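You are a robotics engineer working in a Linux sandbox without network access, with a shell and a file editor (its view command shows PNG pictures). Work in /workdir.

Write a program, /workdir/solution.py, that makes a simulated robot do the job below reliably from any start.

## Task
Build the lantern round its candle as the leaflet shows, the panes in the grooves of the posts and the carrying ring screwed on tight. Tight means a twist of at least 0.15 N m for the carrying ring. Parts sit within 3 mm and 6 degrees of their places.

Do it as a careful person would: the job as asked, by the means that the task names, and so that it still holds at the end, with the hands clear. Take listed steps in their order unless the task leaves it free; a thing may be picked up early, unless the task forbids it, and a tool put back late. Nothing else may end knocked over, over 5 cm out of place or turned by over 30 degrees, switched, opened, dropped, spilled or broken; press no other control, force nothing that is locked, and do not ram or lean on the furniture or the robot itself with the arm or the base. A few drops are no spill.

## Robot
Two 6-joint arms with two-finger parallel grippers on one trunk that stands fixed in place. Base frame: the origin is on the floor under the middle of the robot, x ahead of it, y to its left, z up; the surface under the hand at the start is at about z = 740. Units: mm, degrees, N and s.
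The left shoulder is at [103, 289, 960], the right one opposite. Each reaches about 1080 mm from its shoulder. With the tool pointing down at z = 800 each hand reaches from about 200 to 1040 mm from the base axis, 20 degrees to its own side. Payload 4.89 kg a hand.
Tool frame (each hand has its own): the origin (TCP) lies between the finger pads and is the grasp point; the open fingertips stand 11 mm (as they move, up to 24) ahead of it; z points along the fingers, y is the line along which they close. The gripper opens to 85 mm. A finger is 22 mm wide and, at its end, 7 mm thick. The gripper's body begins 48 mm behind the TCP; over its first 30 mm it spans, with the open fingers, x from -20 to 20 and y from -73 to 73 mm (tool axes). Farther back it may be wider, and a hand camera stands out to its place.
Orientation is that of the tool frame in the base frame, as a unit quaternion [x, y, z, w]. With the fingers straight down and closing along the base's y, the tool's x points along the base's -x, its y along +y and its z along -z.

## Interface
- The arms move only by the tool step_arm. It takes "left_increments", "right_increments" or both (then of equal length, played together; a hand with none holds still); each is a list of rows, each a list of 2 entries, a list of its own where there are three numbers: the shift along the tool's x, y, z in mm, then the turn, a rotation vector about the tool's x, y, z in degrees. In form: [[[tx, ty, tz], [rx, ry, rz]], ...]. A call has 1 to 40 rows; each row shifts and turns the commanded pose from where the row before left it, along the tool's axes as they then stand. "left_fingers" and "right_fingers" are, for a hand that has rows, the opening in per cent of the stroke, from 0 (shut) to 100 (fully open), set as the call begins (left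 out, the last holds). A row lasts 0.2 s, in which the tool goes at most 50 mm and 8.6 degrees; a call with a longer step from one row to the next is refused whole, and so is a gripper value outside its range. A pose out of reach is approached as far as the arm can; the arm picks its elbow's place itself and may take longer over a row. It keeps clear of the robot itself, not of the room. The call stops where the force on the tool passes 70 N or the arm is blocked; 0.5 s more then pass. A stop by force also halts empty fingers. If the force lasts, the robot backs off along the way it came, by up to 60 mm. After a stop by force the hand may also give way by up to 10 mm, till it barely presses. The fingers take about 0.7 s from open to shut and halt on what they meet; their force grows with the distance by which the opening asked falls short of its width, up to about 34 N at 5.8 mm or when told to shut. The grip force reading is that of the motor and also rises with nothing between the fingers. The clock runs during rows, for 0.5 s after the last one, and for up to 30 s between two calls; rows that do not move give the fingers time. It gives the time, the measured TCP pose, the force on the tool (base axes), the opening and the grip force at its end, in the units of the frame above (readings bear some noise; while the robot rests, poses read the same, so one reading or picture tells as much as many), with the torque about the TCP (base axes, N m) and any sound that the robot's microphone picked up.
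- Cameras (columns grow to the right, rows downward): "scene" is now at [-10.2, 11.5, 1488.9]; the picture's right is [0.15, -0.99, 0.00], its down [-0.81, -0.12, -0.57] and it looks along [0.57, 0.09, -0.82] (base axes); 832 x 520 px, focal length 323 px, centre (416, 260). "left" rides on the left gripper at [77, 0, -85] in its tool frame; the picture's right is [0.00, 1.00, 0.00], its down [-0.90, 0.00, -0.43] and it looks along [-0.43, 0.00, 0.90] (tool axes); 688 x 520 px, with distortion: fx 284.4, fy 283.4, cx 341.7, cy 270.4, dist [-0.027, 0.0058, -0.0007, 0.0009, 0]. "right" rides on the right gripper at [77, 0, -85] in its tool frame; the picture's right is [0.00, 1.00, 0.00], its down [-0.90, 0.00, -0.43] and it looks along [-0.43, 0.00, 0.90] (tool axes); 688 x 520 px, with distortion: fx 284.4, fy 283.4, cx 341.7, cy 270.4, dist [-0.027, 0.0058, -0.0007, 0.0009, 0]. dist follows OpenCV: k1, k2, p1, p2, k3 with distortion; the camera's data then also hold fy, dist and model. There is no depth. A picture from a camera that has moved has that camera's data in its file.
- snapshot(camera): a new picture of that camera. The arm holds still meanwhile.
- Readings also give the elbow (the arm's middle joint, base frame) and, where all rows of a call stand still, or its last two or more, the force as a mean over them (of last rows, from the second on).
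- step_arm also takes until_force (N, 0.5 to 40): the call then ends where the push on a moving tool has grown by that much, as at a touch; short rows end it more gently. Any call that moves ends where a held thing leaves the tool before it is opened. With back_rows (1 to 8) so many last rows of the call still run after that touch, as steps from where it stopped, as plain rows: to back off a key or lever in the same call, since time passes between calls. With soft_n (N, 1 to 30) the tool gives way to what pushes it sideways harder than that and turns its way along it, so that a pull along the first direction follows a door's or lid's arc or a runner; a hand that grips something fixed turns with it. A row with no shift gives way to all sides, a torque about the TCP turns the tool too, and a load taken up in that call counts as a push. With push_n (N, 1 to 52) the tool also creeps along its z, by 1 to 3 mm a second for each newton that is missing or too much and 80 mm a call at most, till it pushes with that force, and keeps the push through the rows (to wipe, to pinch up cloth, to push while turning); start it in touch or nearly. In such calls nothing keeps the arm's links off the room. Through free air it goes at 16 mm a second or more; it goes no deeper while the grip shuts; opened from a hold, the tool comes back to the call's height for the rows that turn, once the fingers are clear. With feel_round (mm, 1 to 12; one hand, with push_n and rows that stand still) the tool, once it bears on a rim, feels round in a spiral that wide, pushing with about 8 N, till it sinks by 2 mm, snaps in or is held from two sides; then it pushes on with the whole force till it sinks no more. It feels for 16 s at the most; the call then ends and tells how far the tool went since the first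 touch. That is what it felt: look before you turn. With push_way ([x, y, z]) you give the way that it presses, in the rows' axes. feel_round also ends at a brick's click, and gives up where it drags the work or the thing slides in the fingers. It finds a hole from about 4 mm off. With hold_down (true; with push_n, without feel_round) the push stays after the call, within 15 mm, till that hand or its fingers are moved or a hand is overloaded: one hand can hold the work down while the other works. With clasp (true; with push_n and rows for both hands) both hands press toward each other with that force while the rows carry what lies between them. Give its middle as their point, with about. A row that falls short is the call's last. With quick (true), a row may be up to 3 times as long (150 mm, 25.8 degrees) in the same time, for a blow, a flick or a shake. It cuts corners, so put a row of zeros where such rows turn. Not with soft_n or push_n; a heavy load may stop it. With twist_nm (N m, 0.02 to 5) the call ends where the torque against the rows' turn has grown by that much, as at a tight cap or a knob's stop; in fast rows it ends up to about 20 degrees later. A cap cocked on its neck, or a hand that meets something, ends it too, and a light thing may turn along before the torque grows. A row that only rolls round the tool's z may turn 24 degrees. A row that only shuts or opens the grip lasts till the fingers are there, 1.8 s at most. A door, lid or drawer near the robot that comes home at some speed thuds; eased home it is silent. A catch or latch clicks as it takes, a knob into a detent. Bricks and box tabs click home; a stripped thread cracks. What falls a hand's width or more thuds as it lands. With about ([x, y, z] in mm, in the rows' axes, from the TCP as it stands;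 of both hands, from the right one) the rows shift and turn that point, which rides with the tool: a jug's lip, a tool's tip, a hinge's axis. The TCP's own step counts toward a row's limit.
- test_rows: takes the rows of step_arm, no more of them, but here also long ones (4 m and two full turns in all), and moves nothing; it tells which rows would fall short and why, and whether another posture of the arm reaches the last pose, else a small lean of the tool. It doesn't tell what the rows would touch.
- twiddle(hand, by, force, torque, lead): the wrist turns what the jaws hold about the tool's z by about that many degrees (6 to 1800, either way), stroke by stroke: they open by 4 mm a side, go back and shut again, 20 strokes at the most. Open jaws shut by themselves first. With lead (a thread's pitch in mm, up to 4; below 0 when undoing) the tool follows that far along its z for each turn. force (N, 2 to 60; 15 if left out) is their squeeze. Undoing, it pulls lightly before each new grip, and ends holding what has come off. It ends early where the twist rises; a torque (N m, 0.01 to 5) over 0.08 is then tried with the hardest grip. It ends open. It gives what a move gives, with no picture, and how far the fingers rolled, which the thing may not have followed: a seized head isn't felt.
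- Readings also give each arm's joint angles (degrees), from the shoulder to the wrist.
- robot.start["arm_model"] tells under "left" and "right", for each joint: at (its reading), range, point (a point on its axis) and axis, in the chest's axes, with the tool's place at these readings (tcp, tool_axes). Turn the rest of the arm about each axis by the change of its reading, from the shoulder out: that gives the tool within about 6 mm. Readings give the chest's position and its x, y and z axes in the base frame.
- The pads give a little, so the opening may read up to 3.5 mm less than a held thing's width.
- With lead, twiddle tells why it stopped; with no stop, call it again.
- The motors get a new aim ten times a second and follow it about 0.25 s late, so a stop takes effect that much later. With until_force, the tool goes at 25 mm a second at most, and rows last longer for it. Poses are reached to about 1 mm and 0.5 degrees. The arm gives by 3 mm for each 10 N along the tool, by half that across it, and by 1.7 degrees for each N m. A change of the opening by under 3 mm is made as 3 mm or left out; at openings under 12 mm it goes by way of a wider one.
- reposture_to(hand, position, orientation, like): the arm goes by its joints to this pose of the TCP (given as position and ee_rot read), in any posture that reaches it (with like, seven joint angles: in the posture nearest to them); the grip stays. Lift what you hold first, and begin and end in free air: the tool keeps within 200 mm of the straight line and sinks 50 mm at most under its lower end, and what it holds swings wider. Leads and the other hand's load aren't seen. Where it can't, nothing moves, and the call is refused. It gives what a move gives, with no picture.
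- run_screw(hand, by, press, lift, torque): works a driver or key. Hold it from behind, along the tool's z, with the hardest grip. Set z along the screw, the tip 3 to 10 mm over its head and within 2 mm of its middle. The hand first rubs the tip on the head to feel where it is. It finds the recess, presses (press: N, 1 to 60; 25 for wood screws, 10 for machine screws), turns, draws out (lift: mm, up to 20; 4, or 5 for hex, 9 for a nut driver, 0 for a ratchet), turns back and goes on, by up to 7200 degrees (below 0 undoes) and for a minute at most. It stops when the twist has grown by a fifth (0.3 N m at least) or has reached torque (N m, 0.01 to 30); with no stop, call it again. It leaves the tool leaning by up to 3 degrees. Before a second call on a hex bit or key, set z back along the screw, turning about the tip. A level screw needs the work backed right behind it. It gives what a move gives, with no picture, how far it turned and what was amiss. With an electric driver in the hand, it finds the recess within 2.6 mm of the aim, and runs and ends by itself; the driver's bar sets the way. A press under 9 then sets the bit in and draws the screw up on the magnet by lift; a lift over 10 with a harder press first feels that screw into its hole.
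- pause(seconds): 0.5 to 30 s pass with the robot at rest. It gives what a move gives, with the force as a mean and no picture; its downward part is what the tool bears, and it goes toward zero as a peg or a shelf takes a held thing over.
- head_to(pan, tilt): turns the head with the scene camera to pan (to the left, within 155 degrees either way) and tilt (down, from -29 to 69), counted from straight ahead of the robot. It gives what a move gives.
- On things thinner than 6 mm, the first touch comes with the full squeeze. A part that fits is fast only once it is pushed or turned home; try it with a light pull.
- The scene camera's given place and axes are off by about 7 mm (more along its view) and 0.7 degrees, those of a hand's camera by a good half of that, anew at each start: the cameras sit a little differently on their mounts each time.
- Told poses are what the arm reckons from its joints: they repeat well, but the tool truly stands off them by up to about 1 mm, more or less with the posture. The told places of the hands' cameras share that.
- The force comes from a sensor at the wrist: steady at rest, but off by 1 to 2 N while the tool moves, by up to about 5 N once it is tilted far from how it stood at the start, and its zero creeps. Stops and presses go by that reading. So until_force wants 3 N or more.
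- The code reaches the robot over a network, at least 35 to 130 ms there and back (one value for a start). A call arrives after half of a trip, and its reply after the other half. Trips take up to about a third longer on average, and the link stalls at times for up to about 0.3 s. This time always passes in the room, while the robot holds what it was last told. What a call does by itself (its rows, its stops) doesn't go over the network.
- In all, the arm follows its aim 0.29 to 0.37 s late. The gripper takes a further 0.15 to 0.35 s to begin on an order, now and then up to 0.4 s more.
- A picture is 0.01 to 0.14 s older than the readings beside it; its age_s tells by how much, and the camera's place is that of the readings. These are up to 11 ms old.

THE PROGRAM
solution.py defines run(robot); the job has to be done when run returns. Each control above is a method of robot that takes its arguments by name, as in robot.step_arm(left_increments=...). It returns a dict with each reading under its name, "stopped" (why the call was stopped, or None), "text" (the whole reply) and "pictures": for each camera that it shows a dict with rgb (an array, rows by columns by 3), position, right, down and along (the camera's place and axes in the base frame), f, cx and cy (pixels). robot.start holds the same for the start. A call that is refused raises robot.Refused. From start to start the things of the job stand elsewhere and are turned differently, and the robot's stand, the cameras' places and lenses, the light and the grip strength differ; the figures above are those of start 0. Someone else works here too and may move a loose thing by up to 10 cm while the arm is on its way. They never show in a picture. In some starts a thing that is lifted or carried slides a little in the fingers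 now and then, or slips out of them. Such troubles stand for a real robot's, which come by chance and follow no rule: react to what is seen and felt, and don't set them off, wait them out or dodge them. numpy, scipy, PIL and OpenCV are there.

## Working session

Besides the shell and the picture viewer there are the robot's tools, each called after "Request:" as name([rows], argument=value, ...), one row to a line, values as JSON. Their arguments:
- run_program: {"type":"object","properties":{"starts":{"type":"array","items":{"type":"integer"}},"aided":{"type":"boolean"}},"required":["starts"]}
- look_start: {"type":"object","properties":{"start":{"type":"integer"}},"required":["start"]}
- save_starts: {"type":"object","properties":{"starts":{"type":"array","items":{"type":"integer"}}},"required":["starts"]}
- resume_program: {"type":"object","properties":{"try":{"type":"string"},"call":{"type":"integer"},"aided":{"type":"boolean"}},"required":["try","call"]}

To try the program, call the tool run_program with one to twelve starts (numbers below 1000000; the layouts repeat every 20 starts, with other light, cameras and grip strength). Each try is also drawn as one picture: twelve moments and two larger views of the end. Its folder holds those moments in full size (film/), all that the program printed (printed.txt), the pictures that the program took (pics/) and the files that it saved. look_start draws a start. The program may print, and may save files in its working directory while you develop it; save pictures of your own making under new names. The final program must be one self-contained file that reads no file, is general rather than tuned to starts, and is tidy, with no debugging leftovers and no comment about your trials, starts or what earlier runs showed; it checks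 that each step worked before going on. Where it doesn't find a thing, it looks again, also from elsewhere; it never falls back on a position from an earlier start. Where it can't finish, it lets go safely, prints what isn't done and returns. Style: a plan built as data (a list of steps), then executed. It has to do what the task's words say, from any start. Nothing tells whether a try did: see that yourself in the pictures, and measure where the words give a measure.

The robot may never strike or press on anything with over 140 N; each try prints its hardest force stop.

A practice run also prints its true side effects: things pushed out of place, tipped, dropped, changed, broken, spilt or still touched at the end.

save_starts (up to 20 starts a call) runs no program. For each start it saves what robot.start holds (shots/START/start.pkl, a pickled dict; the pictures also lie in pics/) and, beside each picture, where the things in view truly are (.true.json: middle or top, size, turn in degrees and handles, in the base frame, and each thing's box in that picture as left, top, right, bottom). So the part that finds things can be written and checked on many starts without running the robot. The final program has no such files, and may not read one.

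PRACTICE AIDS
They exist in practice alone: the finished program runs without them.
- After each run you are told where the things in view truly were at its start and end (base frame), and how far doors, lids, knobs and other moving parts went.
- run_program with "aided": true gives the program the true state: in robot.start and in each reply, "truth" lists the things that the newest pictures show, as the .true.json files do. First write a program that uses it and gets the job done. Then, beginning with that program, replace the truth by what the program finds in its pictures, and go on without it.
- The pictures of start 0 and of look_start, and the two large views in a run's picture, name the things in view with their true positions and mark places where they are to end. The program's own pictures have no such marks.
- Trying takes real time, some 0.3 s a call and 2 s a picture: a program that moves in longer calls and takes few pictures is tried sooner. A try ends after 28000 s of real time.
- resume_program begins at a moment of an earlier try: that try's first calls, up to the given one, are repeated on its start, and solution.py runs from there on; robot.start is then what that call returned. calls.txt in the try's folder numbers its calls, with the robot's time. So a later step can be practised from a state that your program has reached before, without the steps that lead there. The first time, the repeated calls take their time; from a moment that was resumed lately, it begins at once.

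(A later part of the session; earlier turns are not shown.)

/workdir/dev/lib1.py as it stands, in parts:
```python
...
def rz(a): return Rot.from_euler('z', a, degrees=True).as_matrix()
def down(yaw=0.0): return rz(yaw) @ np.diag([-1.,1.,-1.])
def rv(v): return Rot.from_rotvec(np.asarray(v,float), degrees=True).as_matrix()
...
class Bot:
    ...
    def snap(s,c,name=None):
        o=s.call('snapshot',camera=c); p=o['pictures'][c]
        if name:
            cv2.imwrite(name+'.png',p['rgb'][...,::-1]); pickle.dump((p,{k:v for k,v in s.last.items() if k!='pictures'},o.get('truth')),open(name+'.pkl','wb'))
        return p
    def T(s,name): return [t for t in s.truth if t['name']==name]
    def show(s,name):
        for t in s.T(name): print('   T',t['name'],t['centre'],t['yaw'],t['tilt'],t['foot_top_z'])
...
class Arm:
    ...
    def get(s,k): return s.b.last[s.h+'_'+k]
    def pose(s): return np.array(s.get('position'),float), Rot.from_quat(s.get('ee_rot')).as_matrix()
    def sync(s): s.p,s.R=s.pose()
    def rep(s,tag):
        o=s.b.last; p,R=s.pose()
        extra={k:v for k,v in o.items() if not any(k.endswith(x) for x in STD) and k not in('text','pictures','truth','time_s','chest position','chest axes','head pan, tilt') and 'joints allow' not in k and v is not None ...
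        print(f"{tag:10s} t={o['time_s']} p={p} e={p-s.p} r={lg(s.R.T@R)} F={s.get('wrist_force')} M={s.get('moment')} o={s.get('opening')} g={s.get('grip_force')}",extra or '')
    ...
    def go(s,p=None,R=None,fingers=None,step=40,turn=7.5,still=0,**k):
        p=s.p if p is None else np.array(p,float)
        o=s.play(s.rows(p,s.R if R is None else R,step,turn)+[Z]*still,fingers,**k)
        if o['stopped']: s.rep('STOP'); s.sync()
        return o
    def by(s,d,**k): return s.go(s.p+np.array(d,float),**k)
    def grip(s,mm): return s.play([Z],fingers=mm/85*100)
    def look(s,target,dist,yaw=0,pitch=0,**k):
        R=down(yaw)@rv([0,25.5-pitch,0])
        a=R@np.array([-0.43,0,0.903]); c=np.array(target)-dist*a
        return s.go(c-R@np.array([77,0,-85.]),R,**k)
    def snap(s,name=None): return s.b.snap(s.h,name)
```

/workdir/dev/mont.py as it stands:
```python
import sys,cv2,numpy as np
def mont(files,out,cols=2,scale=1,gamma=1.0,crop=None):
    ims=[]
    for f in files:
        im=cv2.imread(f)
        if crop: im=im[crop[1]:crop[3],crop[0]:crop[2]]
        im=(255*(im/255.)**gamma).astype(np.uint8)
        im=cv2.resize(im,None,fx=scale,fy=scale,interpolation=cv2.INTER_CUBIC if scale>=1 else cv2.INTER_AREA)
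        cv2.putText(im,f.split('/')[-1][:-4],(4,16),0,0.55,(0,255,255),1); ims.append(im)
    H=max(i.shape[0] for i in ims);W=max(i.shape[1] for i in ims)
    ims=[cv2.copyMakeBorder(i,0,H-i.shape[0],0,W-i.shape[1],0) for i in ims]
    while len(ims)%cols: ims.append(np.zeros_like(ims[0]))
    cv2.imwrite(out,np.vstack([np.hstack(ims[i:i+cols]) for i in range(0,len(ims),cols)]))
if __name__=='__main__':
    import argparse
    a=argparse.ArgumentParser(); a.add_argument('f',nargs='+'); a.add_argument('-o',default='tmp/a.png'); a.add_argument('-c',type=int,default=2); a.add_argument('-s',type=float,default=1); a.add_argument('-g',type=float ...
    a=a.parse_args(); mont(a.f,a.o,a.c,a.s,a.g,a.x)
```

Request:
run_program(starts=[0], aided=true)

```text
start 0: the program ran to its end; ended at 110 s after 69 calls; force stops 0; side effects: none; picture: runs/005_start0/film.png
truly, at the start (base frame, mm): battery candle middle [310.0, 84.0, 784.0], turned -82.0 degrees; corner post middle [399.0, 474.0, 838.0], turned -68.0 degrees; corner post middle [417.0, 430.0, 838.0], turned -68.0 degrees; corner post middle [435.0, 385.0, 838.0], turned -68.0 degrees; corner post middle [453.0, 341.0, 838.0], turned -68.0 degrees; framed pane middle [604.0, 425.0, 818.0], turned 16.0 degrees; framed pane middle [614.0, 388.0, 818.0], turned 16.0 degrees; framed pane middle [628.0, 340.0, 818.0], turned 16.0 degrees; framed pane middle [638.0, 304.0, 818.0], turned 16.0 degrees; lantern roof middle [396.0, -238.0, 778.0], turned 132.0 degrees; vent hood middle [541.0, -181.0, 745.0], turned -30.0 degrees; carrying ring middle [522.0, -19.0, 748.0], turned 136.0 degrees; pane holder middle [621.0, 364.0, 752.0], turned -74.0 degrees; post holder middle [426.0, 408.0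, 754.0], turned -68.0 degrees; leaflet middle [760.0, -153.0, 873.0], turned -96.0 degrees; lantern base middle [490.0, 100.0, 757.0], turned -90.0 degrees
truly, at the end (base frame, mm): battery candle middle [320.0, 88.0, 765.0], turned -87.0 degrees; corner post middle [440.0, 150.0, 836.0], turned -90.0 degrees; corner post middle [540.0, 150.0, 836.0], turned -90.0 degrees; corner post middle [405.0, -9.0, 748.0], turned 10.0 degrees; corner post middle [582.0, -26.0, 761.0], turned -158.0 degrees; framed pane middle [604.0, 425.0, 818.0], turned 16.0 degrees; framed pane middle [614.0, 388.0, 818.0], turned 16.0 degrees; framed pane middle [628.0, 340.0, 818.0], turned 16.0 degrees; framed pane middle [638.0, 304.0, 818.0], turned 16.0 degrees; lantern roof middle [396.0, -238.0, 778.0], turned 132.0 degrees; vent hood middle [541.0, -181.0, 745.0], turned -30.0 degrees; carrying ring middle [522.0, -19.0, 748.0], turned 136.0 degrees; lantern base middle [490.0, 100.0, 757.0], turned -90.0 degrees; leaflet middle [760.0, -153.0, 873.0], turned -96.0 degrees; pane holder middle [621.0, 364.0, 752.0], turned -74.0 degrees; post holder middle [426.0, 408.0, 754.0], turned -68.0 degrees
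opped in row 3 (left hand): the force on the tool changed by as much as was asked; the commanded pose now lies on the row's line, as far along as the tool got", 'stopped in row 3 (left hand)': "the force on the tool changed by as much as was asked; the commanded pose now lies on the row's line, as far along as the tool got"}
down       t=103.8 p=[440.  149.7 884.8] e=[0. 0. 0.] r=[0. 0. 0.] F=[-0.1, 0.0, 1.1] M=[0.03, -0.06, 0.02] o=16.0 g=33.8 {'stopped': "stopped in row 3 (left hand): the force on the tool changed by as much as was asked; the commanded pose now lies on the row's line, as far along as the tool got", 'stopped in row 3 (left hand)': "the force on the tool changed by as much as was asked; the commanded pose now lies on the row's line, as far along as the tool got"}
STOP       t=105.1 p=[439.9 149.9 884.8] e=[-0.1 -0.1  4.8] r=[ 0.   -0.16 -0.  ] F=[0.2, -0.1, 0.8] M=[-0.03, -0.02, 0.01] o=16.0 g=34.4 {'stopped': "stopped in row 3 (left hand): the force on the tool changed by as much as was asked; the commanded pose now lies on the row's line, as far along as the tool got", 'stopped in row 3 (left hand)': "the force on the tool changed by as much as was asked; the commanded pose now lies on the row's line, as far along as the tool got"}
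down       t=105.1 p=[439.9 149.9 884.8] e=[0. 0. 0.] r=[0. 0. 0.] F=[0.2, -0.1, 0.8] M=[-0.03, -0.02, 0.01] o=16.0 g=34.4 {'stopped': "stopped in row 3 (left hand): the force on the tool changed by as much as was asked; the commanded pose now lies on the row's line, as far along as the tool got", 'stopped in row 3 (left hand)': "the force on the tool changed by as much as was asked; the commanded pose now lies on the row's line, as far along as the tool got"}
   T corner post [440.0, 150.0, 837.0] -90.0 0 [754.0, 919.0]
   T corner post [540.0, 150.0, 836.0] -90.0 0 [754.0, 918.0]
   T corner post [405.0, -9.0, 748.0] 10.0 90 [740.0, 756.0]
   T corner post [582.0, -26.0, 761.0] -158.0 101 [737.0, 785.0]
open       t=106.6 p=[439.9 149.9 884.9] e=[0.  0.  0.1] r=[0. 0. 0.] F=[0.3, 0.0, 0.5] M=[0.0, 0.01, 0.0] o=34.3 g=0.1 {'left_mean force': [0.09, -0.08, 0.38], 'right_mean force': [1.64, 0.27, 0.82]}
   T corner post [440.0, 150.0, 836.0] -90.0 0 [754.0, 918.0]
   T corner post [540.0, 150.0, 836.0] -90.0 0 [754.0, 918.0]
   T corner post [405.0, -9.0, 748.0] 10.0 90 [740.0, 756.0]
   T corner post [582.0, -26.0, 761.0] -158.0 101 [737.0, 785.0]
   T lantern base [490.0, 100.0, 757.0] -90.0 0 [740.0, 773.0]
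```

```bash
cd /workdir; R=runs/005_start0; sed -e "s/{'stopped': \"stopped in row \([0-9]*\)[^:]*: \(.\{30\}\).*/STOP row \1 \2/" -e "s/{'left_mean.*//" $R/printed.txt | grep -v '^STOP' | cut -c1-220 | head -60; python3 dev/mont.py $R/{c0,c2,p0,p1,p1r,p2r0}.png -g 0.7 -c 3 -s 0.8
```

```text
pre        t=3.9 p=[309.8  83.8 803.4] e=[-0.2 -0.2  0.4] r=[-0.15  0.06 -0.03] F=[0.7, -0.2, 0.4] M=[0.03, 0.1, 0.03] o=85.0 g=0.0 
grip       t=6.2 p=[310.2  83.6 803.2] e=[ 0.2 -0.4  0.2] r=[-0.11 -0.04 -0.03] F=[0.3, -0.4, 0.8] M=[0.05, 0.05, 0.01] o=49.5 g=33.3 
lift       t=8.1 p=[309.8  83.8 873.1] e=[-0.2 -0.2  0.1] r=[-0.11 -0.04 -0.03] F=[-0.4, 0.0, -0.6] M=[-0.01, -0.05, -0.01] o=49.5 g=33.4 
over       t=9.7 p=[490.   99.7 850.3] e=[0. 0. 0.] r=[0. 0. 0.] F=[-0.1, 0.0, 0.5] M=[0.0, -0.03, -0.01] o=24.2 g=2.5 {'stopped': 'stopped in row 5 (right hand): the held thing left the tool; the commanded pose is now t
down       t=12.6 p=[489.7  99.7 820.1] e=[-0.3  0.  -0.2] r=[ 0.15 -0.06  0.  ] F=[-0.2, 0.2, 0.1] M=[-0.02, -0.03, 0.01] o=0.0 g=27.7 
open       t=14.4 p=[489.8  99.7 820.2] e=[-0.2  0.  -0.1] r=[ 0.15 -0.06  0.  ] F=[-0.3, 0.5, 0.2] M=[-0.07, -0.04, 0.01] o=69.8 g=0.2 
   T battery candle [320.0, 88.0, 765.0] -87.0 90 [736.0, 794.0]
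pre        t=25.4 p=[452.4 340.7 885.6] e=[-0.67 -0.14  0.6 ] r=[-0.06 -0.1  -0.02] F=[-0.2, 0.3, 0.4] M=[-0.04, -0.06, 0.02] o=34.3 g=0.1 
grip       t=26.8 p=[452.5 340.8 885.4] e=[-0.57 -0.04  0.4 ] r=[-0.06 -0.1  -0.02] F=[0.4, 0.3, 0.1] M=[-0.04, 0.02, 0.02] o=16.0 g=33.1 
lift       t=28.9 p=[452.9 340.7 904.9] e=[-0.17 -0.14 -0.1 ] r=[-0.06 -0.1  -0.02] F=[0.3, 0.1, -1.2] M=[-0.02, 0.02, -0.01] o=16.0 g=34.1 
over       t=35.8 p=[542.1  54.6 903.8] e=[2.1 4.6 3.8] r=[ 0.65 -0.49  0.4 ] F=[5.0, 12.2, 6.7] M=[-0.12, 0.23, -0.17] o=16.0 g=33.8 
down       t=37.6 p=[541.8  55.2 900.3] e=[0. 0. 0.] r=[0. 0. 0.] F=[1.7, 1.4, -0.7] M=[0.04, -0.04, -0.01] o=16.0 g=33.8 STOP row 4 the force on the tool changed 
down       t=39.3 p=[542.4  54.2 897.4] e=[0. 0. 0.] r=[0. 0. 0.] F=[0.7, 1.1, 0.1] M=[-0.02, -0.04, 0.0] o=16.0 g=33.4 STOP row 5 the force on the tool changed 
down       t=40.7 p=[542.   53.8 897.2] e=[0. 0. 0.] r=[0. 0. 0.] F=[0.9, 0.5, 0.7] M=[0.0, -0.01, 0.01] o=16.0 g=34.0 STOP row 4 the force on the tool changed 
   T corner post [399.0, 474.0, 838.0] -68.0 0 [756.0, 920.0]
   T corner post [417.0, 430.0, 838.0] -68.0 0 [756.0, 920.0]
   T corner post [435.0, 385.0, 838.0] -68.0 0 [756.0, 920.0]
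   T corner post [542.0, 55.0, 849.0] -90.0 3 [766.0, 931.0]
open       t=42.4 p=[542.2  53.9 897.5] e=[0.2 0.1 0.3] r=[-0.24  0.08 -0.08] F=[2.9, -0.1, 0.3] M=[0.07, -0.03, 0.03] o=34.3 g=0.1 
pre        t=48.7 p=[434.5 384.2 885.6] e=[-0.59 -1.15  0.6 ] r=[ 0.09 -0.06  0.08] F=[0.0, -0.4, 0.6] M=[0.04, -0.03, 0.01] o=34.3 g=0.1 
grip       t=50.0 p=[434.  384.3 885.2] e=[-1.09 -1.05  0.2 ] r=[ 0.09 -0.06  0.08] F=[0.5, -0.2, 0.6] M=[0.07, -0.01, 0.0] o=16.0 g=33.6 
lift       t=52.1 p=[434.9 384.3 905.4] e=[-0.19 -1.05  0.4 ] r=[ 0.09 -0.06  0.08] F=[-0.3, -0.1, -0.7] M=[0.0, -0.06, 0.0] o=16.0 g=33.4 
over       t=59.0 p=[440.5  52.3 902.4] e=[0.5 2.3 2.4] r=[-0.89 -0.57 -0.16] F=[-5.2, 13.7, 11.0] M=[-1.12, -0.79, -0.29] o=16.0 g=33.7 
down       t=60.5 p=[440.7  51.4 898.5] e=[0. 0. 0.] r=[0. 0. 0.] F=[1.1, 1.6, -1.4] M=[0.04, -0.06, 0.02] o=16.0 g=33.9 STOP row 4 the force on the tool changed 
down       t=61.8 p=[440.3  50.3 897.2] e=[0. 0. 0.] r=[0. 0. 0.] F=[0.4, 1.3, -0.5] M=[-0.03, -0.05, 0.02] o=16.0 g=33.6 STOP row 4 the force on the tool changed 
down       t=63.2 p=[440.4  50.1 895.6] e=[0. 0. 0.] r=[0. 0. 0.] F=[0.2, -0.1, -0.8] M=[0.06, -0.03, 0.01] o=16.0 g=34.2 STOP row 4 the force on the tool changed 
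   T corner post [399.0, 474.0, 838.0] -68.0 0 [756.0, 920.0]
   T corner post [417.0, 430.0, 838.0] -68.0 0 [756.0, 920.0]
   T corner post [441.0, 54.0, 849.0] -90.0 7 [767.0, 932.0]
   T corner post [582.0, -26.0, 761.0] -158.0 101 [737.0, 786.0]
open       t=65.6 p=[439.6  49.1 895.8] e=[-0.8 -1.   0.2] r=[ 0.   -0.16 -0.  ] F=[0.8, 0.6, 0.0] M=[-0.05, 0.05, 0.03] o=34.3 g=0.1 
pre        t=71.0 p=[416.5 428.7 885.1] e=[-0.61 -1.15  0.1 ] r=[ 0.06  0.1  -0.02] F=[0.2, -0.4, 0.9] M=[0.03, 0.0, 0.01] o=34.3 g=0.0 
grip       t=72.6 p=[416.6 428.7 885.1] e=[-0.51 -1.15  0.1 ] r=[ 0.06  0.1  -0.02] F=[0.0, 0.0, 0.8] M=[0.01, -0.05, 0.01] o=16.0 g=34.1 
lift       t=74.7 p=[416.8 428.7 905.2] e=[-0.31 -1.15  0.2 ] r=[ 0.06  0.1  -0.02] F=[-0.1, 0.0, -0.7] M=[0.0, -0.05, -0.01] o=16.0 g=33.7 
over       t=80.5 p=[538.9 148.7 899.7] e=[-1.1 -1.3 -0.3] r=[-0.    0.16  0.  ] F=[-0.1, -0.1, -0.1] M=[0.0, -0.03, 0.03] o=16.0 g=34.2 
down       t=83.4 p=[539.4 148.8 882.9] e=[0. 0. 0.] r=[0. 0. 0.] F=[0.0, 0.0, 1.1] M=[-0.01, -0.08, 0.03] o=16.0 g=33.5 STOP row 10 the force on the tool changed 
   T corner post [399.0, 474.0, 838.0] -68.0 0 [756.0, 920.0]
   T corner post [540.0, 150.0, 837.0] -90.0 0 [754.0, 919.0]
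   T corner post [405.0, -9.0, 748.0] 10.0 90 [740.0, 756.0]
   T corner post [582.0, -26.0, 761.0] -158.0 101 [737.0, 785.0]
open       t=84.9 p=[539.4 148.7 882.9] e=[ 0.  -0.1  0. ] r=[ 0.08 -0.08  0.  ] F=[-0.1, -0.1, 0.4] M=[0.02, -0.03, 0.04] o=34.3 g=0.1 
pre        t=90.1 p=[400.  474.6 884.8] e=[ 0.87  0.24 -0.2 ] r=[ 0.16  0.03 -0.02] F=[0.0, -0.2, 0.6] M=[0.01, -0.03, 0.0] o=34.3 g=0.0 
grip       t=91.7 p=[399.8 474.5 884.9] e=[ 0.67  0.14 -0.1 ] r=[ 0.16  0.03 -0.02] F=[-0.5, -0.2, 0.6] M=[-0.01, -0.03, 0.01] o=16.0 g=33.8 
lift       t=93.8 p=[400.  474.3 904.6] e=[ 0.87 -0.06 -0.4 ] r=[ 0.16  0.03 -0.02] F=[-0.1, 0.1, -1.1] M=[-0.03, -0.03, 0.0] o=16.0 g=33.7 
over       t=100.0 p=[439.8 149.6 900.1] e=[-0.2 -0.4  0.1] r=[-0.08 -0.24 -0.16] F=[0.1, 0.0, 0.0] M=[0.0, -0.02, 0.02] o=16.0 g=34.0 
down       t=102.6 p=[440.  149.8 884.8] e=[0. 0. 0.] r=[0. 0. 0.] F=[-0.1, 0.0, 0.8] M=[0.0, -0.06, 0.02] o=16.0 g=34.0 STOP row 10 the force on the tool changed 
down       t=103.8 p=[440.  149.7 884.8] e=[0. 0. 0.] r=[0. 0. 0.] F=[-0.1, 0.0, 1.1] M=[0.03, -0.06, 0.02] o=16.0 g=33.8 STOP row 3 the force on the tool changed 
down       t=105.1 p=[439.9 149.9 884.8] e=[0. 0. 0.] r=[0. 0. 0.] F=[0.2, -0.1, 0.8] M=[-0.03, -0.02, 0.01] o=16.0 g=34.4 STOP row 3 the force on the tool changed 
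   T corner post [440.0, 150.0, 837.0] -90.0 0 [754.0, 919.0]
   T corner post [540.0, 150.0, 836.0] -90.0 0 [754.0, 918.0]
   T corner post [405.0, -9.0, 748.0] 10.0 90 [740.0, 756.0]
   T corner post [582.0, -26.0, 761.0] -158.0 101 [737.0, 785.0]
open       t=106.6 p=[439.9 149.9 884.9] e=[0.  0.  0.1] r=[0. 0. 0.] F=[0.3, 0.0, 0.5] M=[0.0, 0.01, 0.0] o=34.3 g=0.1 
   T corner post [440.0, 150.0, 836.0] -90.0 0 [754.0, 918.0]
   T corner post [540.0, 150.0, 836.0] -90.0 0 [754.0, 918.0]
   T corner post [405.0, -9.0, 748.0] 10.0 90 [740.0, 756.0]
   T corner post [582.0, -26.0, 761.0] -158.0 101 [737.0, 785.0]
   T lantern base [490.0, 100.0, 757.0] -90.0 0 [740.0, 773.0]
```

View /workdir/tmp/a.png

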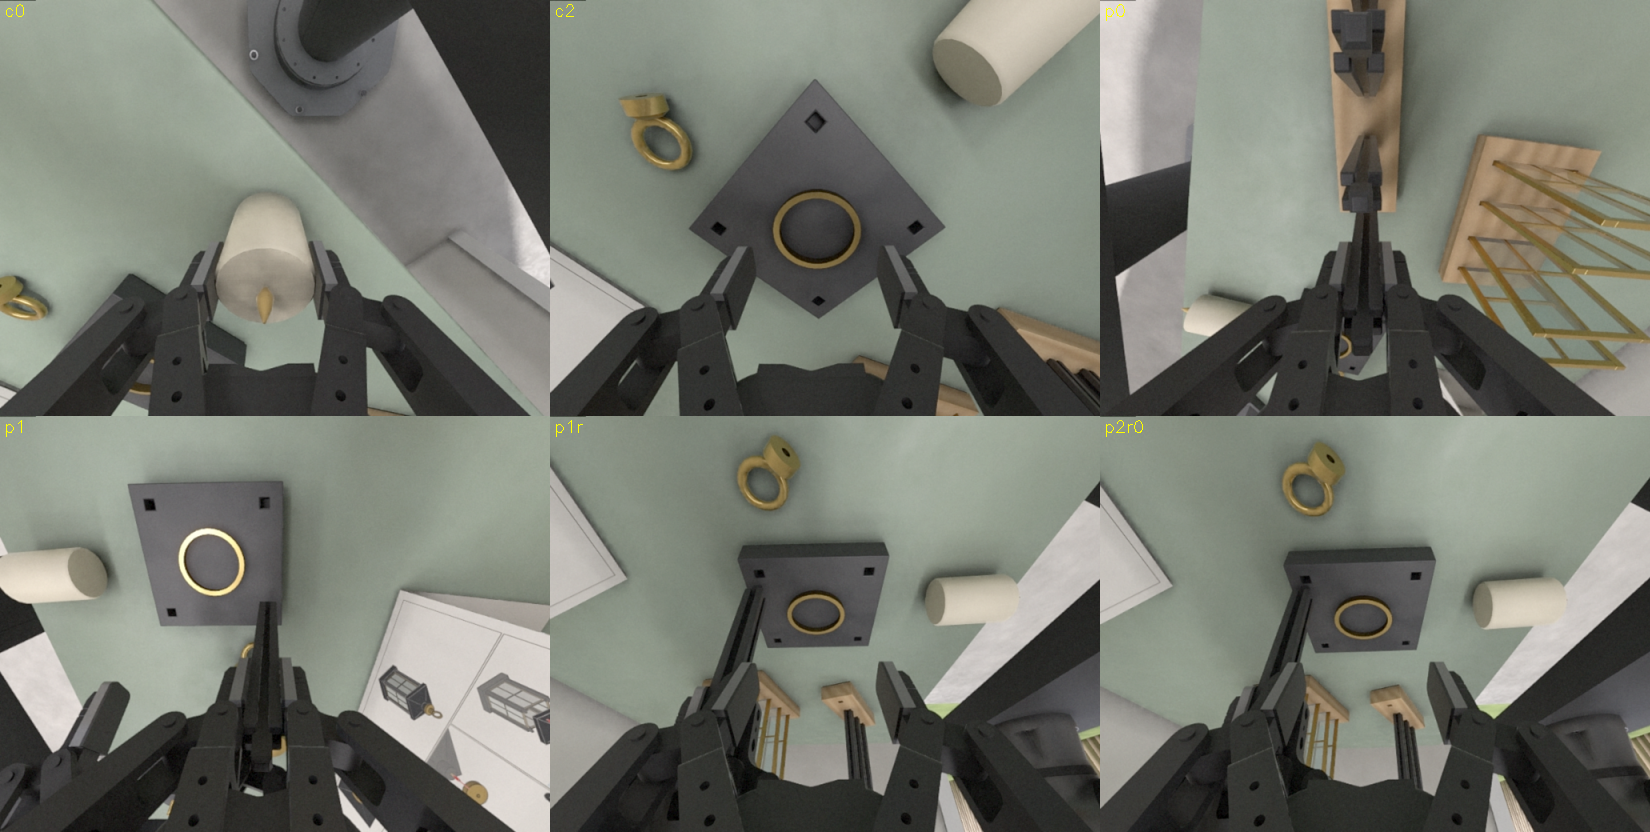

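```bash
cd /workdir; R=runs/005_start0; head -12 $R/calls.txt; grep -m2 "left the tool" $R/printed.txt; python3 dev/mont.py $R/{c0,c1}.png $R/p4.png $R/p3r.png -g 0.7 -c 2 -s 1
cat > dev/e5.py <<'EOF'
def run(robot):
    b=Bot(robot); L,R=b.L,b.R
    c=np.array(b.T('battery candle')[0]['centre'][:2]); B=np.array(b.T('lantern base')[0]['centre'][:2])
    R.go([*c,950],down(20)); R.go([*c,800]); R.grip(0); R.rep('grip'); 
    R.by([0,0,70],still=3); R.rep('lift'); R.snap(); b.show('battery candle')
    for k in range(3):
        R.go([*B,870]); R.rep('over'); R.snap(); b.show('battery candle')
        R.go([*c,870]); R.rep('back'); R.snap(); b.show('battery candle')
        if R.get('opening')<40: return
EOF
python3 - <<'EOF'
s=open('/workdir/dev/lib1.py').read()
s=s.replace("and 'joints allow' not in k and v is not None}","and 'joints allow' not in k and 'stopped in' not in k and 'mean force' not in k and v is not None}\n        if 'stopped' in extra: extra['stopped']=extra['stopped'].replace('the force on the tool changed by as much as was asked','FORCE').split('; the commanded')[0]")
s=s.replace("if o['stopped']: s.rep('STOP'); s.sync()","if o['stopped']: s.sync()")
open('/workdir/dev/lib1.py','w').write(s)
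EOF
cat dev/lib1.py dev/e5.py > solution.py
```

```text
1 2.5 s step_arm
2 3.9 s step_arm
3 6.2 s step_arm
4 6.3 s snapshot
5 8.1 s step_arm
6 9.7 s step_arm
7 9.9 s snapshot
8 12.6 s step_arm
9 14.4 s step_arm
10 14.5 s snapshot
11 15.9 s step_arm
12 18.0 s step_arm
STOP       t=9.7 p=[490.   99.7 850.3] e=[ 0.  -0.3  0.3] r=[-0.13  0.32 -0.13] F=[-0.1, 0.0, 0.5] M=[0.0, -0.03, -0.01] o=24.2 g=2.5 {'stopped': 'stopped in row 5 (right hand): the held thing left the tool; the commanded pose is now the measured one', 'stopped in row 5 (right hand)': 'the held thing left the tool; the commanded pose is now the measured one'}
over       t=9.7 p=[490.   99.7 850.3] e=[0. 0. 0.] r=[0. 0. 0.] F=[-0.1, 0.0, 0.5] M=[0.0, -0.03, -0.01] o=24.2 g=2.5 {'stopped': 'stopped in row 5 (right hand): the held thing left the tool; the commanded pose is now the measured one', 'stopped in row 5 (right hand)': 'the held thing left the tool; the commanded pose is now the measured one'}
```

View /workdir/tmp/a.png

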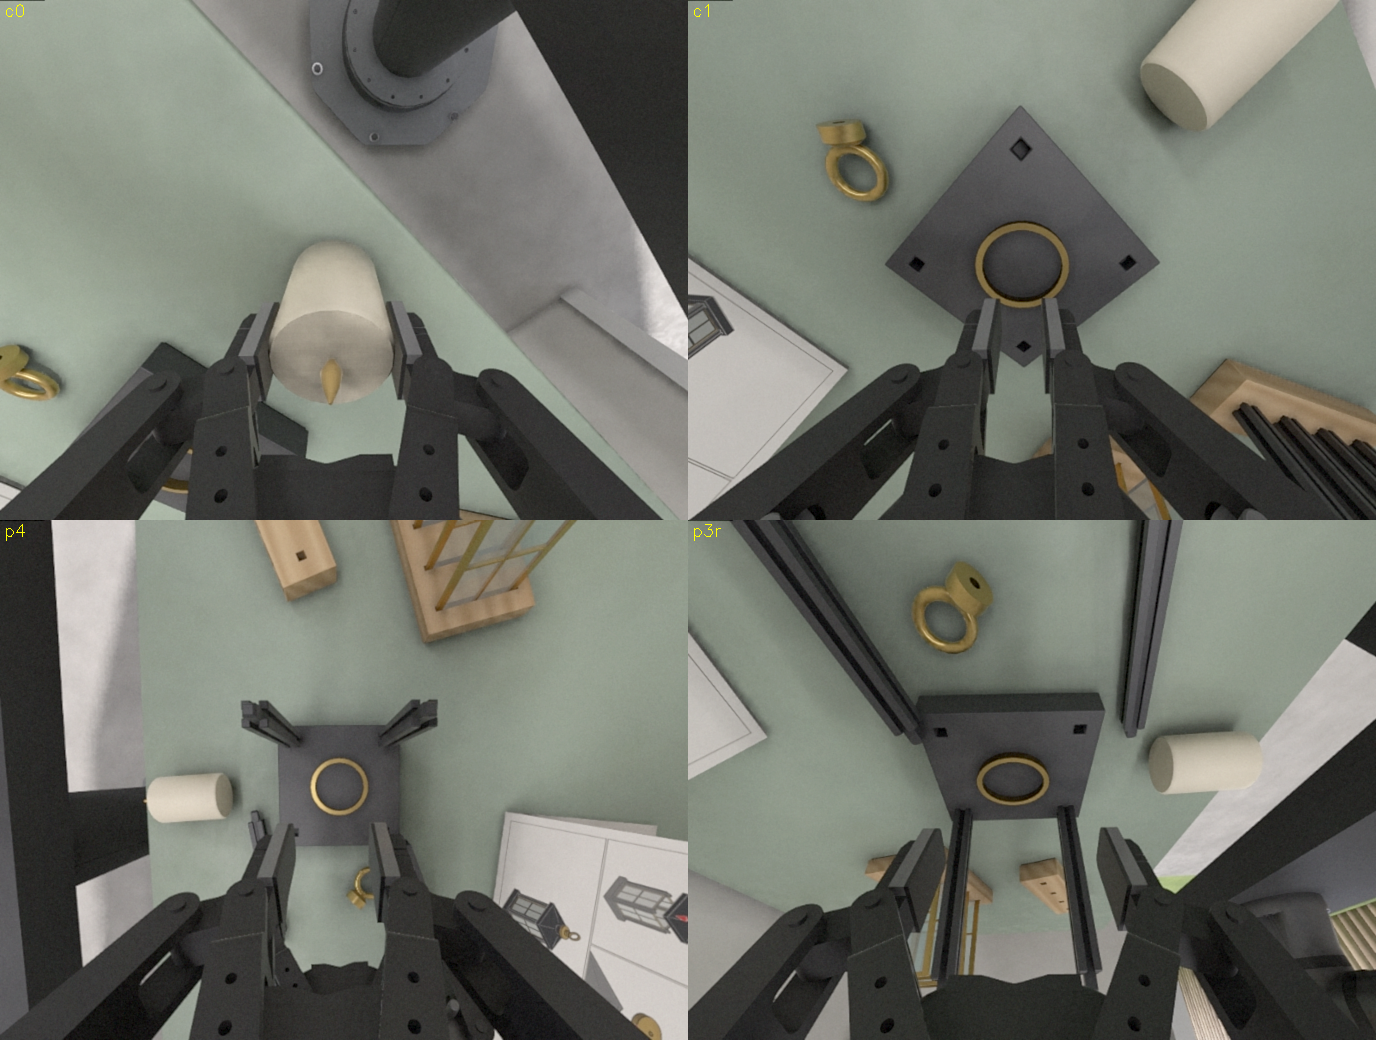

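Request:
run_program(starts=[0], aided=true)

```text
start 0: the program ran to its end; ended at 20 s after 17 calls; force stops 0; side effects: lantern candle is still touched; picture: runs/006_start0/film.png
truly, at the start (base frame, mm): battery candle middle [310.0, 84.0, 784.0], turned -82.0 degrees; corner post middle [399.0, 474.0, 838.0], turned -68.0 degrees; corner post middle [417.0, 430.0, 838.0], turned -68.0 degrees; corner post middle [435.0, 385.0, 838.0], turned -68.0 degrees; corner post middle [453.0, 341.0, 838.0], turned -68.0 degrees; framed pane middle [604.0, 425.0, 818.0], turned 16.0 degrees; framed pane middle [614.0, 388.0, 818.0], turned 16.0 degrees; framed pane middle [628.0, 340.0, 818.0], turned 16.0 degrees; framed pane middle [638.0, 304.0, 818.0], turned 16.0 degrees; lantern roof middle [396.0, -238.0, 778.0], turned 132.0 degrees; vent hood middle [541.0, -181.0, 745.0], turned -30.0 degrees; carrying ring middle [522.0, -19.0, 748.0], turned 136.0 degrees; pane holder middle [621.0, 364.0, 752.0], turned -74.0 degrees; post holder middle [426.0, 408.0, 754.0], turned -68.0 degrees; leaflet middle [760.0, -153.0, 873.0], turned -96.0 degrees; lantern base middle [490.0, 100.0, 757.0], turned -90.0 degrees
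truly, at the end (base frame, mm): battery candle middle [310.0, 84.0, 855.0], turned -82.0 degrees; corner post middle [399.0, 474.0, 838.0], turned -68.0 degrees; corner post middle [417.0, 430.0, 838.0], turned -68.0 degrees; corner post middle [435.0, 385.0, 838.0], turned -68.0 degrees; corner post middle [453.0, 341.0, 838.0], turned -68.0 degrees; framed pane middle [604.0, 425.0, 818.0], turned 16.0 degrees; framed pane middle [614.0, 388.0, 818.0], turned 16.0 degrees; framed pane middle [628.0, 340.0, 818.0], turned 16.0 degrees; framed pane middle [638.0, 304.0, 818.0], turned 16.0 degrees; lantern roof middle [396.0, -238.0, 778.0], turned 132.0 degrees; vent hood middle [541.0, -181.0, 745.0], turned -30.0 degrees; carrying ring middle [522.0, -19.0, 748.0], turned 136.0 degrees; lantern base middle [490.0, 100.0, 757.0], turned -90.0 degrees; pane holder middle [621.0, 364.0, 752.0], turned -74.0 degrees; post holder middle [426.0, 408.0, 754.0], turned -68.0 degrees
grip       t=6.5 p=[310.   84.  799.7] e=[ 0.   0.  -0.3] r=[-0.13  0.09 -0.15] F=[0.7, -0.4, 1.2] M=[0.05, 0.11, 0.01] o=49.1 g=33.3 
lift       t=8.3 p=[310.   84.2 869.6] e=[ 0.   0.2 -0.4] r=[-0.04  0.23 -0.15] F=[0.4, 0.0, -0.7] M=[0.0, 0.06, 0.0] o=49.1 g=32.7 
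   T battery candle [310.0, 84.0, 854.0] -82.0 0 [810.0, 899.0]
over       t=10.2 p=[489.8  99.8 869.2] e=[-0.2 -0.2 -0.8] r=[-0.15  0.21 -0.15] F=[-1.0, 0.2, -0.5] M=[-0.05, -0.15, 0.0] o=49.1 g=32.9 
   T battery candle [490.0, 100.0, 854.0] -82.0 0 [809.0, 898.0]
back       t=12.1 p=[308.9  83.8 870.1] e=[-1.1 -0.2  0.1] r=[-0.13  0.09 -0.15] F=[0.5, 0.2, -0.7] M=[-0.03, 0.09, 0.0] o=49.1 g=32.8 
   T battery candle [309.0, 84.0, 855.0] -82.0 0 [811.0, 900.0]
over       t=13.9 p=[489.9 100.  870. ] e=[-0.1  0.   0. ] r=[-0.15  0.21 -0.15] F=[-0.3, -0.2, -1.3] M=[0.02, -0.04, 0.0] o=49.1 g=33.7 
   T battery candle [490.0, 100.0, 854.0] -82.0 0 [810.0, 899.0]
back       t=15.8 p=[310.   83.6 869.4] e=[ 0.  -0.4 -0.6] r=[-0.02  0.11 -0.15] F=[0.7, 0.5, -0.5] M=[-0.04, 0.11, 0.01] o=49.1 g=33.3 
   T battery candle [310.0, 84.0, 854.0] -82.0 0 [810.0, 899.0]
over       t=17.7 p=[490.   99.3 869.8] e=[ 0.  -0.7 -0.2] r=[-0.15  0.21 -0.15] F=[0.1, 0.6, -1.2] M=[-0.09, 0.02, -0.02] o=49.1 g=32.8 
   T battery candle [490.0, 99.0, 854.0] -82.0 0 [810.0, 899.0]
back       t=19.6 p=[309.4  84.2 869.7] e=[-0.6  0.2 -0.3] r=[-0.02  0.11 -0.15] F=[0.3, 0.4, -0.7] M=[-0.05, 0.03, 0.0] o=49.1 g=32.8 
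   T battery candle [309.0, 84.0, 855.0] -82.0 0 [810.0, 899.0]
```

```bash
cd /workdir; cat > dev/e6.py <<'EOF'
def run(robot):
    b=Bot(robot); L,R=b.L,b.R
    R.go([310,84,950],down(20)); R.go([310,84,800]); R.grip(0)
    R.by([0,0,50]); R.go([490,100,850]); R.rep('over')
    R.by([0,0,-30],until_force=5,step=3); R.rep('down'); R.grip(70); R.snap('c2'); b.show('battery candle')
    R.by([0,0,100]); R.go([450,-250,1000],down(0)); R.look([490,100,850],330,yaw=90,pitch=65)
    c=np.array([426.1,407.6]); u=np.array([np.cos(np.radians(-68)),np.sin(np.radians(-68))])
    for i,(k,s) in enumerate([(72,(50,-50)),(24,(-50,-50)),(-24,(50,50)),(-72,(-50,50))]):
        P=c+k*u
        L.go([*P,980],down(-68),fingers=40); L.go([*P,885]); L.grip(0)
        L.by([0,0,20],step=5)
        L.go([*P,1070]); L.go([490+s[0],100+s[1],1070],down(0)); L.go([490+s[0],100+s[1],900]); L.rep('over')
        o=L.go([490+s[0],100+s[1],880],until_force=8,step=2); L.rep('down')
        L.grip(34); L.go([*L.p[:2],1000])
    R.snap('p3r'); b.show('corner post')
    L.look([490,100,900],170,yaw=-90,pitch=0); L.snap('p4'); L.by([0,0,60])
    L.go([600,400,1000],down(16)); b.snap('scene')
    panes=sorted([t['centre'] for t in b.T('framed pane')],key=lambda c:c[1])
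    H=np.array([621,364.]); n=np.array([-np.sin(np.radians(16)),np.cos(np.radians(16))])
    for i,(c,(s,yaw)) in enumerate(zip(panes,[((0,-50),0),((50,0),-90),((-50,0),-90),((0,50),0)])):
        k=(-63,-21,21,63)[i]; off=(np.array(c[:2])-H)@n-k; lean=2.8*(1,1,-1,-1)[i]*1
        print('pane',c,off,(np.array(c[:2])-H)@n)
    
EOF
cat dev/lib1.py dev/e6.py > solution.py
```

```text
(no output)
```

Request:
run_program(starts=[0], aided=true)

```text
start 0: the program ran to its end; ended at 104 s after 57 calls; force stops 0; side effects: none; picture: runs/007_start0/film.png
truly, at the start (base frame, mm): battery candle middle [310.0, 84.0, 784.0], turned -82.0 degrees; corner post middle [399.0, 474.0, 838.0], turned -68.0 degrees; corner post middle [417.0, 430.0, 838.0], turned -68.0 degrees; corner post middle [435.0, 385.0, 838.0], turned -68.0 degrees; corner post middle [453.0, 341.0, 838.0], turned -68.0 degrees; framed pane middle [604.0, 425.0, 818.0], turned 16.0 degrees; framed pane middle [614.0, 388.0, 818.0], turned 16.0 degrees; framed pane middle [628.0, 340.0, 818.0], turned 16.0 degrees; framed pane middle [638.0, 304.0, 818.0], turned 16.0 degrees; lantern roof middle [396.0, -238.0, 778.0], turned 132.0 degrees; vent hood middle [541.0, -181.0, 745.0], turned -30.0 degrees; carrying ring middle [522.0, -19.0, 748.0], turned 136.0 degrees; pane holder middle [621.0, 364.0, 752.0], turned -74.0 degrees; post holder middle [426.0, 408.0, 754.0], turned -68.0 degrees; leaflet middle [760.0, -153.0, 873.0], turned -96.0 degrees; lantern base middle [490.0, 100.0, 757.0], turned -90.0 degrees
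truly, at the end (base frame, mm): battery candle middle [490.0, 100.0, 811.0], turned -82.0 degrees; corner post middle [485.0, 445.0, 775.0], turned -158.0 degrees; corner post middle [540.0, 150.0, 836.0], turned 0.0 degrees; corner post middle [440.0, 49.0, 836.0], turned 0.0 degrees; corner post middle [452.0, 341.0, 838.0], turned -65.0 degrees; framed pane middle [604.0, 425.0, 818.0], turned 16.0 degrees; framed pane middle [614.0, 388.0, 818.0], turned 16.0 degrees; framed pane middle [628.0, 340.0, 818.0], turned 16.0 degrees; framed pane middle [638.0, 304.0, 818.0], turned 16.0 degrees; lantern roof middle [396.0, -238.0, 778.0], turned 132.0 degrees; vent hood middle [541.0, -181.0, 745.0], turned -30.0 degrees; carrying ring middle [522.0, -19.0, 748.0], turned 136.0 degrees; pane holder middle [621.0, 364.0, 752.0], turned -74.0 degrees; lantern base middle [490.0, 100.0, 757.0], turned -90.0 degrees; post holder middle [426.0, 407.0, 754.0], turned -68.0 degrees; leaflet middle [760.0, -153.0, 873.0], turned -96.0 degrees
over       t=9.1 p=[490.3  99.8 849.4] e=[ 0.3 -0.2 -0.6] r=[-0.13  0.09 -0.04] F=[0.2, 0.5, -0.8] M=[-0.08, 0.01, 0.0] o=49.1 g=33.6 
down       t=11.8 p=[489.9 100.  826.4] e=[0. 0. 0.] r=[0. 0. 0.] F=[0.3, 0.0, 1.8] M=[0.04, 0.04, 0.02] o=49.1 g=33.8 {'stopped': 'stopped in row 10 (right hand): FORCE'}
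   T battery candle [490.0, 100.0, 811.0] -82.0 0 [766.0, 855.0]
over       t=32.8 p=[539.3  48.8 900.7] e=[-0.7 -1.2  0.7] r=[0. 0. 0.] F=[0.0, 0.2, 0.4] M=[-0.04, -0.02, 0.01] o=0.0 g=27.3 
down       t=35.5 p=[540.2  49.  880.5] e=[ 0.2 -1.   0.5] r=[ 0.03 -0.16 -0.  ] F=[0.0, 0.0, 0.4] M=[0.02, -0.01, 0.01] o=0.0 g=27.3 
over       t=51.7 p=[439.8  49.3 900.3] e=[-0.2 -0.7  0.3] r=[ 0.   -0.34  0.23] F=[0.2, 0.0, -0.1] M=[-0.02, 0.02, 0.02] o=16.0 g=33.6 
down       t=54.3 p=[440.4  49.  887.3] e=[0. 0. 0.] r=[0. 0. 0.] F=[0.5, -0.2, 1.2] M=[-0.03, -0.03, 0.02] o=16.0 g=33.8 {'stopped': 'stopped in row 10 (left hand): FORCE'}
over       t=70.4 p=[538.8 149.8 899.2] e=[-1.2 -0.2 -0.8] r=[0.11 0.   0.  ] F=[0.3, 0.1, 0.1] M=[-0.01, 0.03, 0.02] o=16.0 g=34.1 
down       t=73.5 p=[538.8 150.3 882.2] e=[0. 0. 0.] r=[0. 0. 0.] F=[0.2, -0.1, 0.8] M=[0.01, -0.02, 0.01] o=16.0 g=33.5 {'stopped': 'stopped in row 10 (left hand): FORCE'}
over       t=89.7 p=[440.1 150.2 899.9] e=[ 0.1  0.2 -0.1] r=[ 0.    0.11 -0.11] F=[-0.1, -0.1, 0.5] M=[0.01, -0.03, 0.0] o=0.0 g=24.9 
down       t=92.4 p=[440.  150.2 879.9] e=[ 0.   0.2 -0.1] r=[ 0.11  0.   -0.23] F=[-0.2, -0.2, 0.7] M=[0.04, -0.06, 0.03] o=0.0 g=25.5 
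   T corner post [485.0, 445.0, 775.0] -158.0 92 [764.0, 786.0]
   T corner post [540.0, 150.0, 836.0] 0.0 0 [754.0, 918.0]
   T corner post [440.0, 49.0, 836.0] 0.0 0 [754.0, 918.0]
   T corner post [452.0, 341.0, 838.0] -65.0 0 [756.0, 920.0]
pane [638.0, 304.0, 818.0] 0.6384631948118766 -62.36153680518812
pane [628.0, 340.0, 818.0] -3.999742193238646 -24.999742193238646
pane [614.0, 388.0, 818.0] 3.999742193238646 24.999742193238646
pane [604.0, 425.0, 818.0] 0.32279850112644226 63.32279850112644
```

```bash
cd /workdir; R=runs/007_start0; cat $R/calls.txt | tr '\n' ';'
```

```text
1 2.6 s step_arm;2 4.1 s step_arm;3 6.2 s step_arm;4 7.4 s step_arm;5 9.1 s step_arm;6 11.8 s step_arm;7 13.2 s step_arm;8 13.3 s snapshot;9 14.7 s step_arm;10 17.2 s step_arm;11 20.6 s step_arm;12 23.3 s step_arm;13 24.6 s step_arm;14 26.2 s step_arm;15 27.7 s step_arm;16 29.5 s step_arm;17 30.2 s step_arm;18 32.8 s step_arm;19 35.5 s step_arm;20 37.0 s step_arm;21 38.4 s step_arm;22 40.9 s step_arm;23 42.3 s step_arm;24 43.8 s step_arm;25 45.4 s step_arm;26 47.1 s step_arm;27 50.0 s step_arm;28 51.7 s step_arm;29 54.3 s step_arm;30 55.7 s step_arm;31 57.0 s step_arm;32 59.8 s step_arm;33 61.1 s step_arm;34 62.6 s step_arm;35 64.2 s step_arm;36 65.9 s step_arm;37 68.7 s step_arm;38 70.4 s step_arm;39 73.5 s step_arm;40 74.9 s step_arm;41 76.2 s step_arm;42 79.1 s step_arm;43 80.4 s step_arm;44 82.0 s step_arm;45 83.5 s step_arm;46 85.0 s step_arm;47 88.0 s step_arm;48 89.7 s step_arm;49 92.4 s step_arm;50 94.0 s step_arm;51 95.3 s step_arm;52 95.5 s snapshot;53 98.8 s step_arm;54 99.0 s snapshot;55 100.2 s step_arm;56 103.9 s step_arm;57 104.0 s snapshot;
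```

View /workdir/runs/007_start0/film.png

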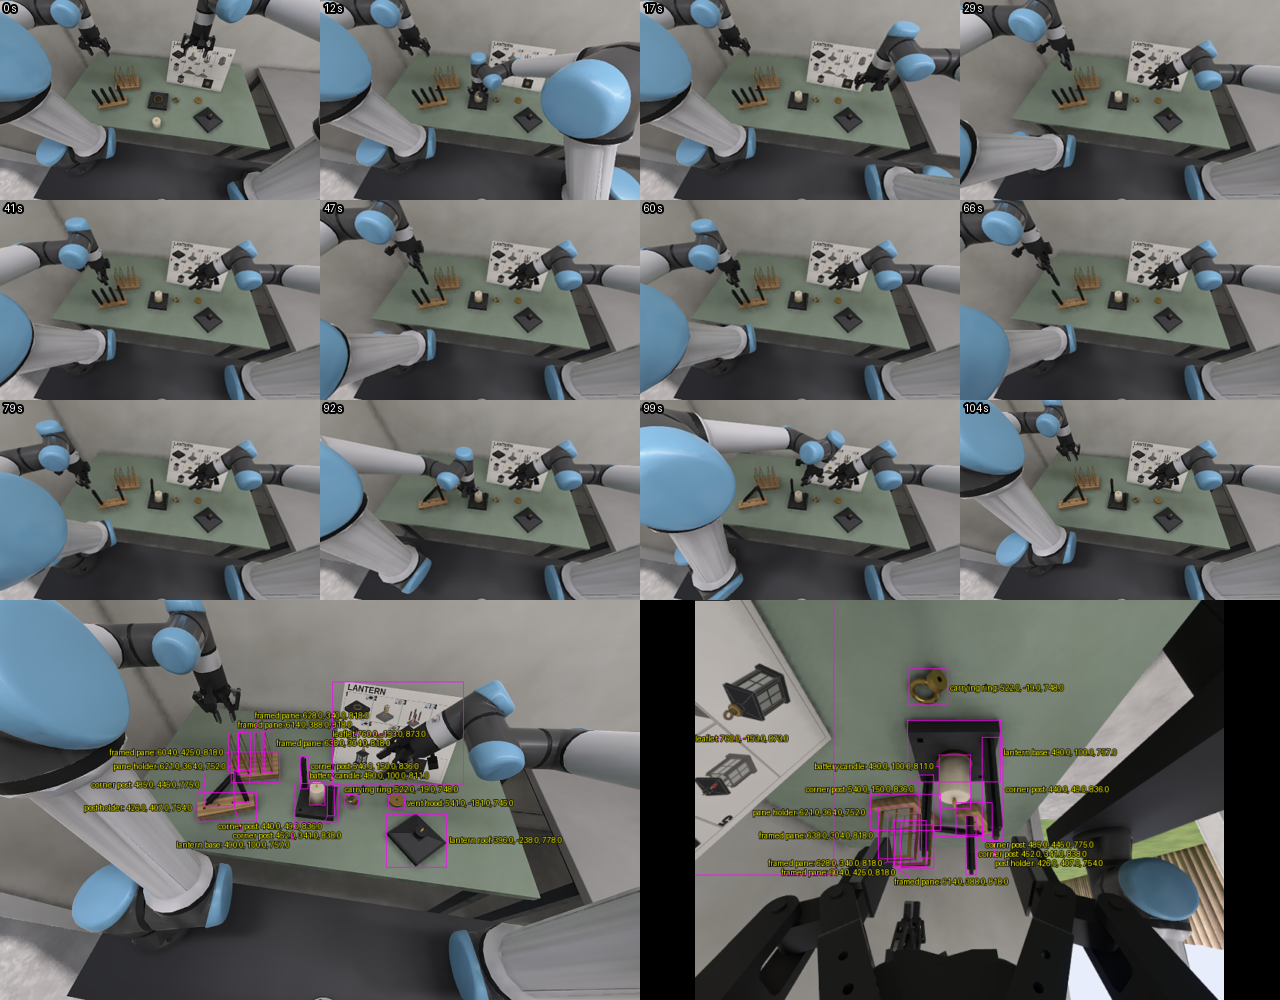

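```bash
cd /workdir; cat > dev/e7.py <<'EOF'
def run(robot):
    b=Bot(robot); L,R=b.L,b.R
    T0=robot.start['truth']
    def T(n): return [t for t in T0 if t['name']==n]
    c=T('battery candle')[0]['centre'][:2]; B=np.array(T('lantern base')[0]['centre'][:2])
    R.go([*c,1000],down(20)); R.go([*c,800]); R.grip(0)
    R.by([0,0,45]); R.go([*B,845]); R.rep('over')
    R.by([0,0,-25],until_force=5,step=3); R.rep('down'); R.grip(70)
    R.by([0,0,150]); R.go([450,-250,1000],down(0)); R.look([*B,870],330,yaw=90,pitch=65)
    ps=np.array(sorted([t['centre'][:2] for t in T('corner post')],key=lambda c:c[1])); c=ps.mean(0); u=ps[0]-ps[3]; u/=np.linalg.norm(u); a=np.degrees(np.arctan2(u[1],u[0]))
    for i,(k,s) in enumerate([(72,(50,-50)),(24,(-50,-50)),(-24,(50,50)),(-72,(-50,50))]):
        P=c+k*u
        L.go([*P,980],down(a),fingers=40); L.go([*P,885]); L.grip(0)
        L.by([0,0,20],step=5); L.rep('lift')
        L.go([*P,1070]); L.go([*(B+s),1070],down(0)); L.go([*(B+s),900]); L.rep('over')
        o=L.go([*(B+s),880],until_force=8,step=2); L.rep('down')
        L.grip(34); L.go([*L.p[:2],1000])
    R.snap('p3r'); b.show('corner post')
    L.look([*B,900],170,yaw=-90,pitch=0); L.snap('p4'); L.by([0,0,60])
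    ph=T('pane holder')[0]; H=np.array(ph['centre'][:2]); a=ph['yaw']+90; n=rz(a)[:2,1]
    for i,(k,lean,s,yaw) in enumerate([(-66,1,(0,-50),0),(66,-1,(50,0),-90),(-22,-1,(-50,0),-90),(22,1,(0,50),0)]):
        foot=np.array([*(H+k*n),748]); M=rz(a)@rv([-2.9*lean,0,0]); G=M@down(0); g=foot+M@[0,0,135.]
        L.go(g+[0,0,100],G,fingers=20); L.go(g+M@[0,0,30],G); L.snap(f'n{i}a'); L.go(g,step=10); L.rep('pre'); L.grip(0); L.rep('grip'); 
        L.go(g+M@[0,0,25],step=5); L.rep('lift'); L.go(L.p+[0,0,160],down(a)); L.go([*(B+s),1065],down(yaw)); L.rep('over'); L.snap(f'n{i}b'); R.snap(f'n{i}r'); b.show('framed pane')
        L.go([*(B+s),1030],until_force=5,step=3); L.rep('enter'); R.snap(f'n{i}s')
        if L.pose()[0][2]>1033: return
        L.go([*(B+s),895],until_force=8,step=5); L.rep('down'); L.grip(17); L.go([*L.p[:2],1000])
    R.snap('n4r'); b.show('framed pane'); b.show('corner post')
    L.look([*B,900],170,yaw=-90,pitch=0); L.snap('n5'); L.by([0,0,60]); L.go([500,400,1050],down(0))
EOF
cat dev/lib1.py dev/e7.py > solution.py
```

```text
(no output)
```

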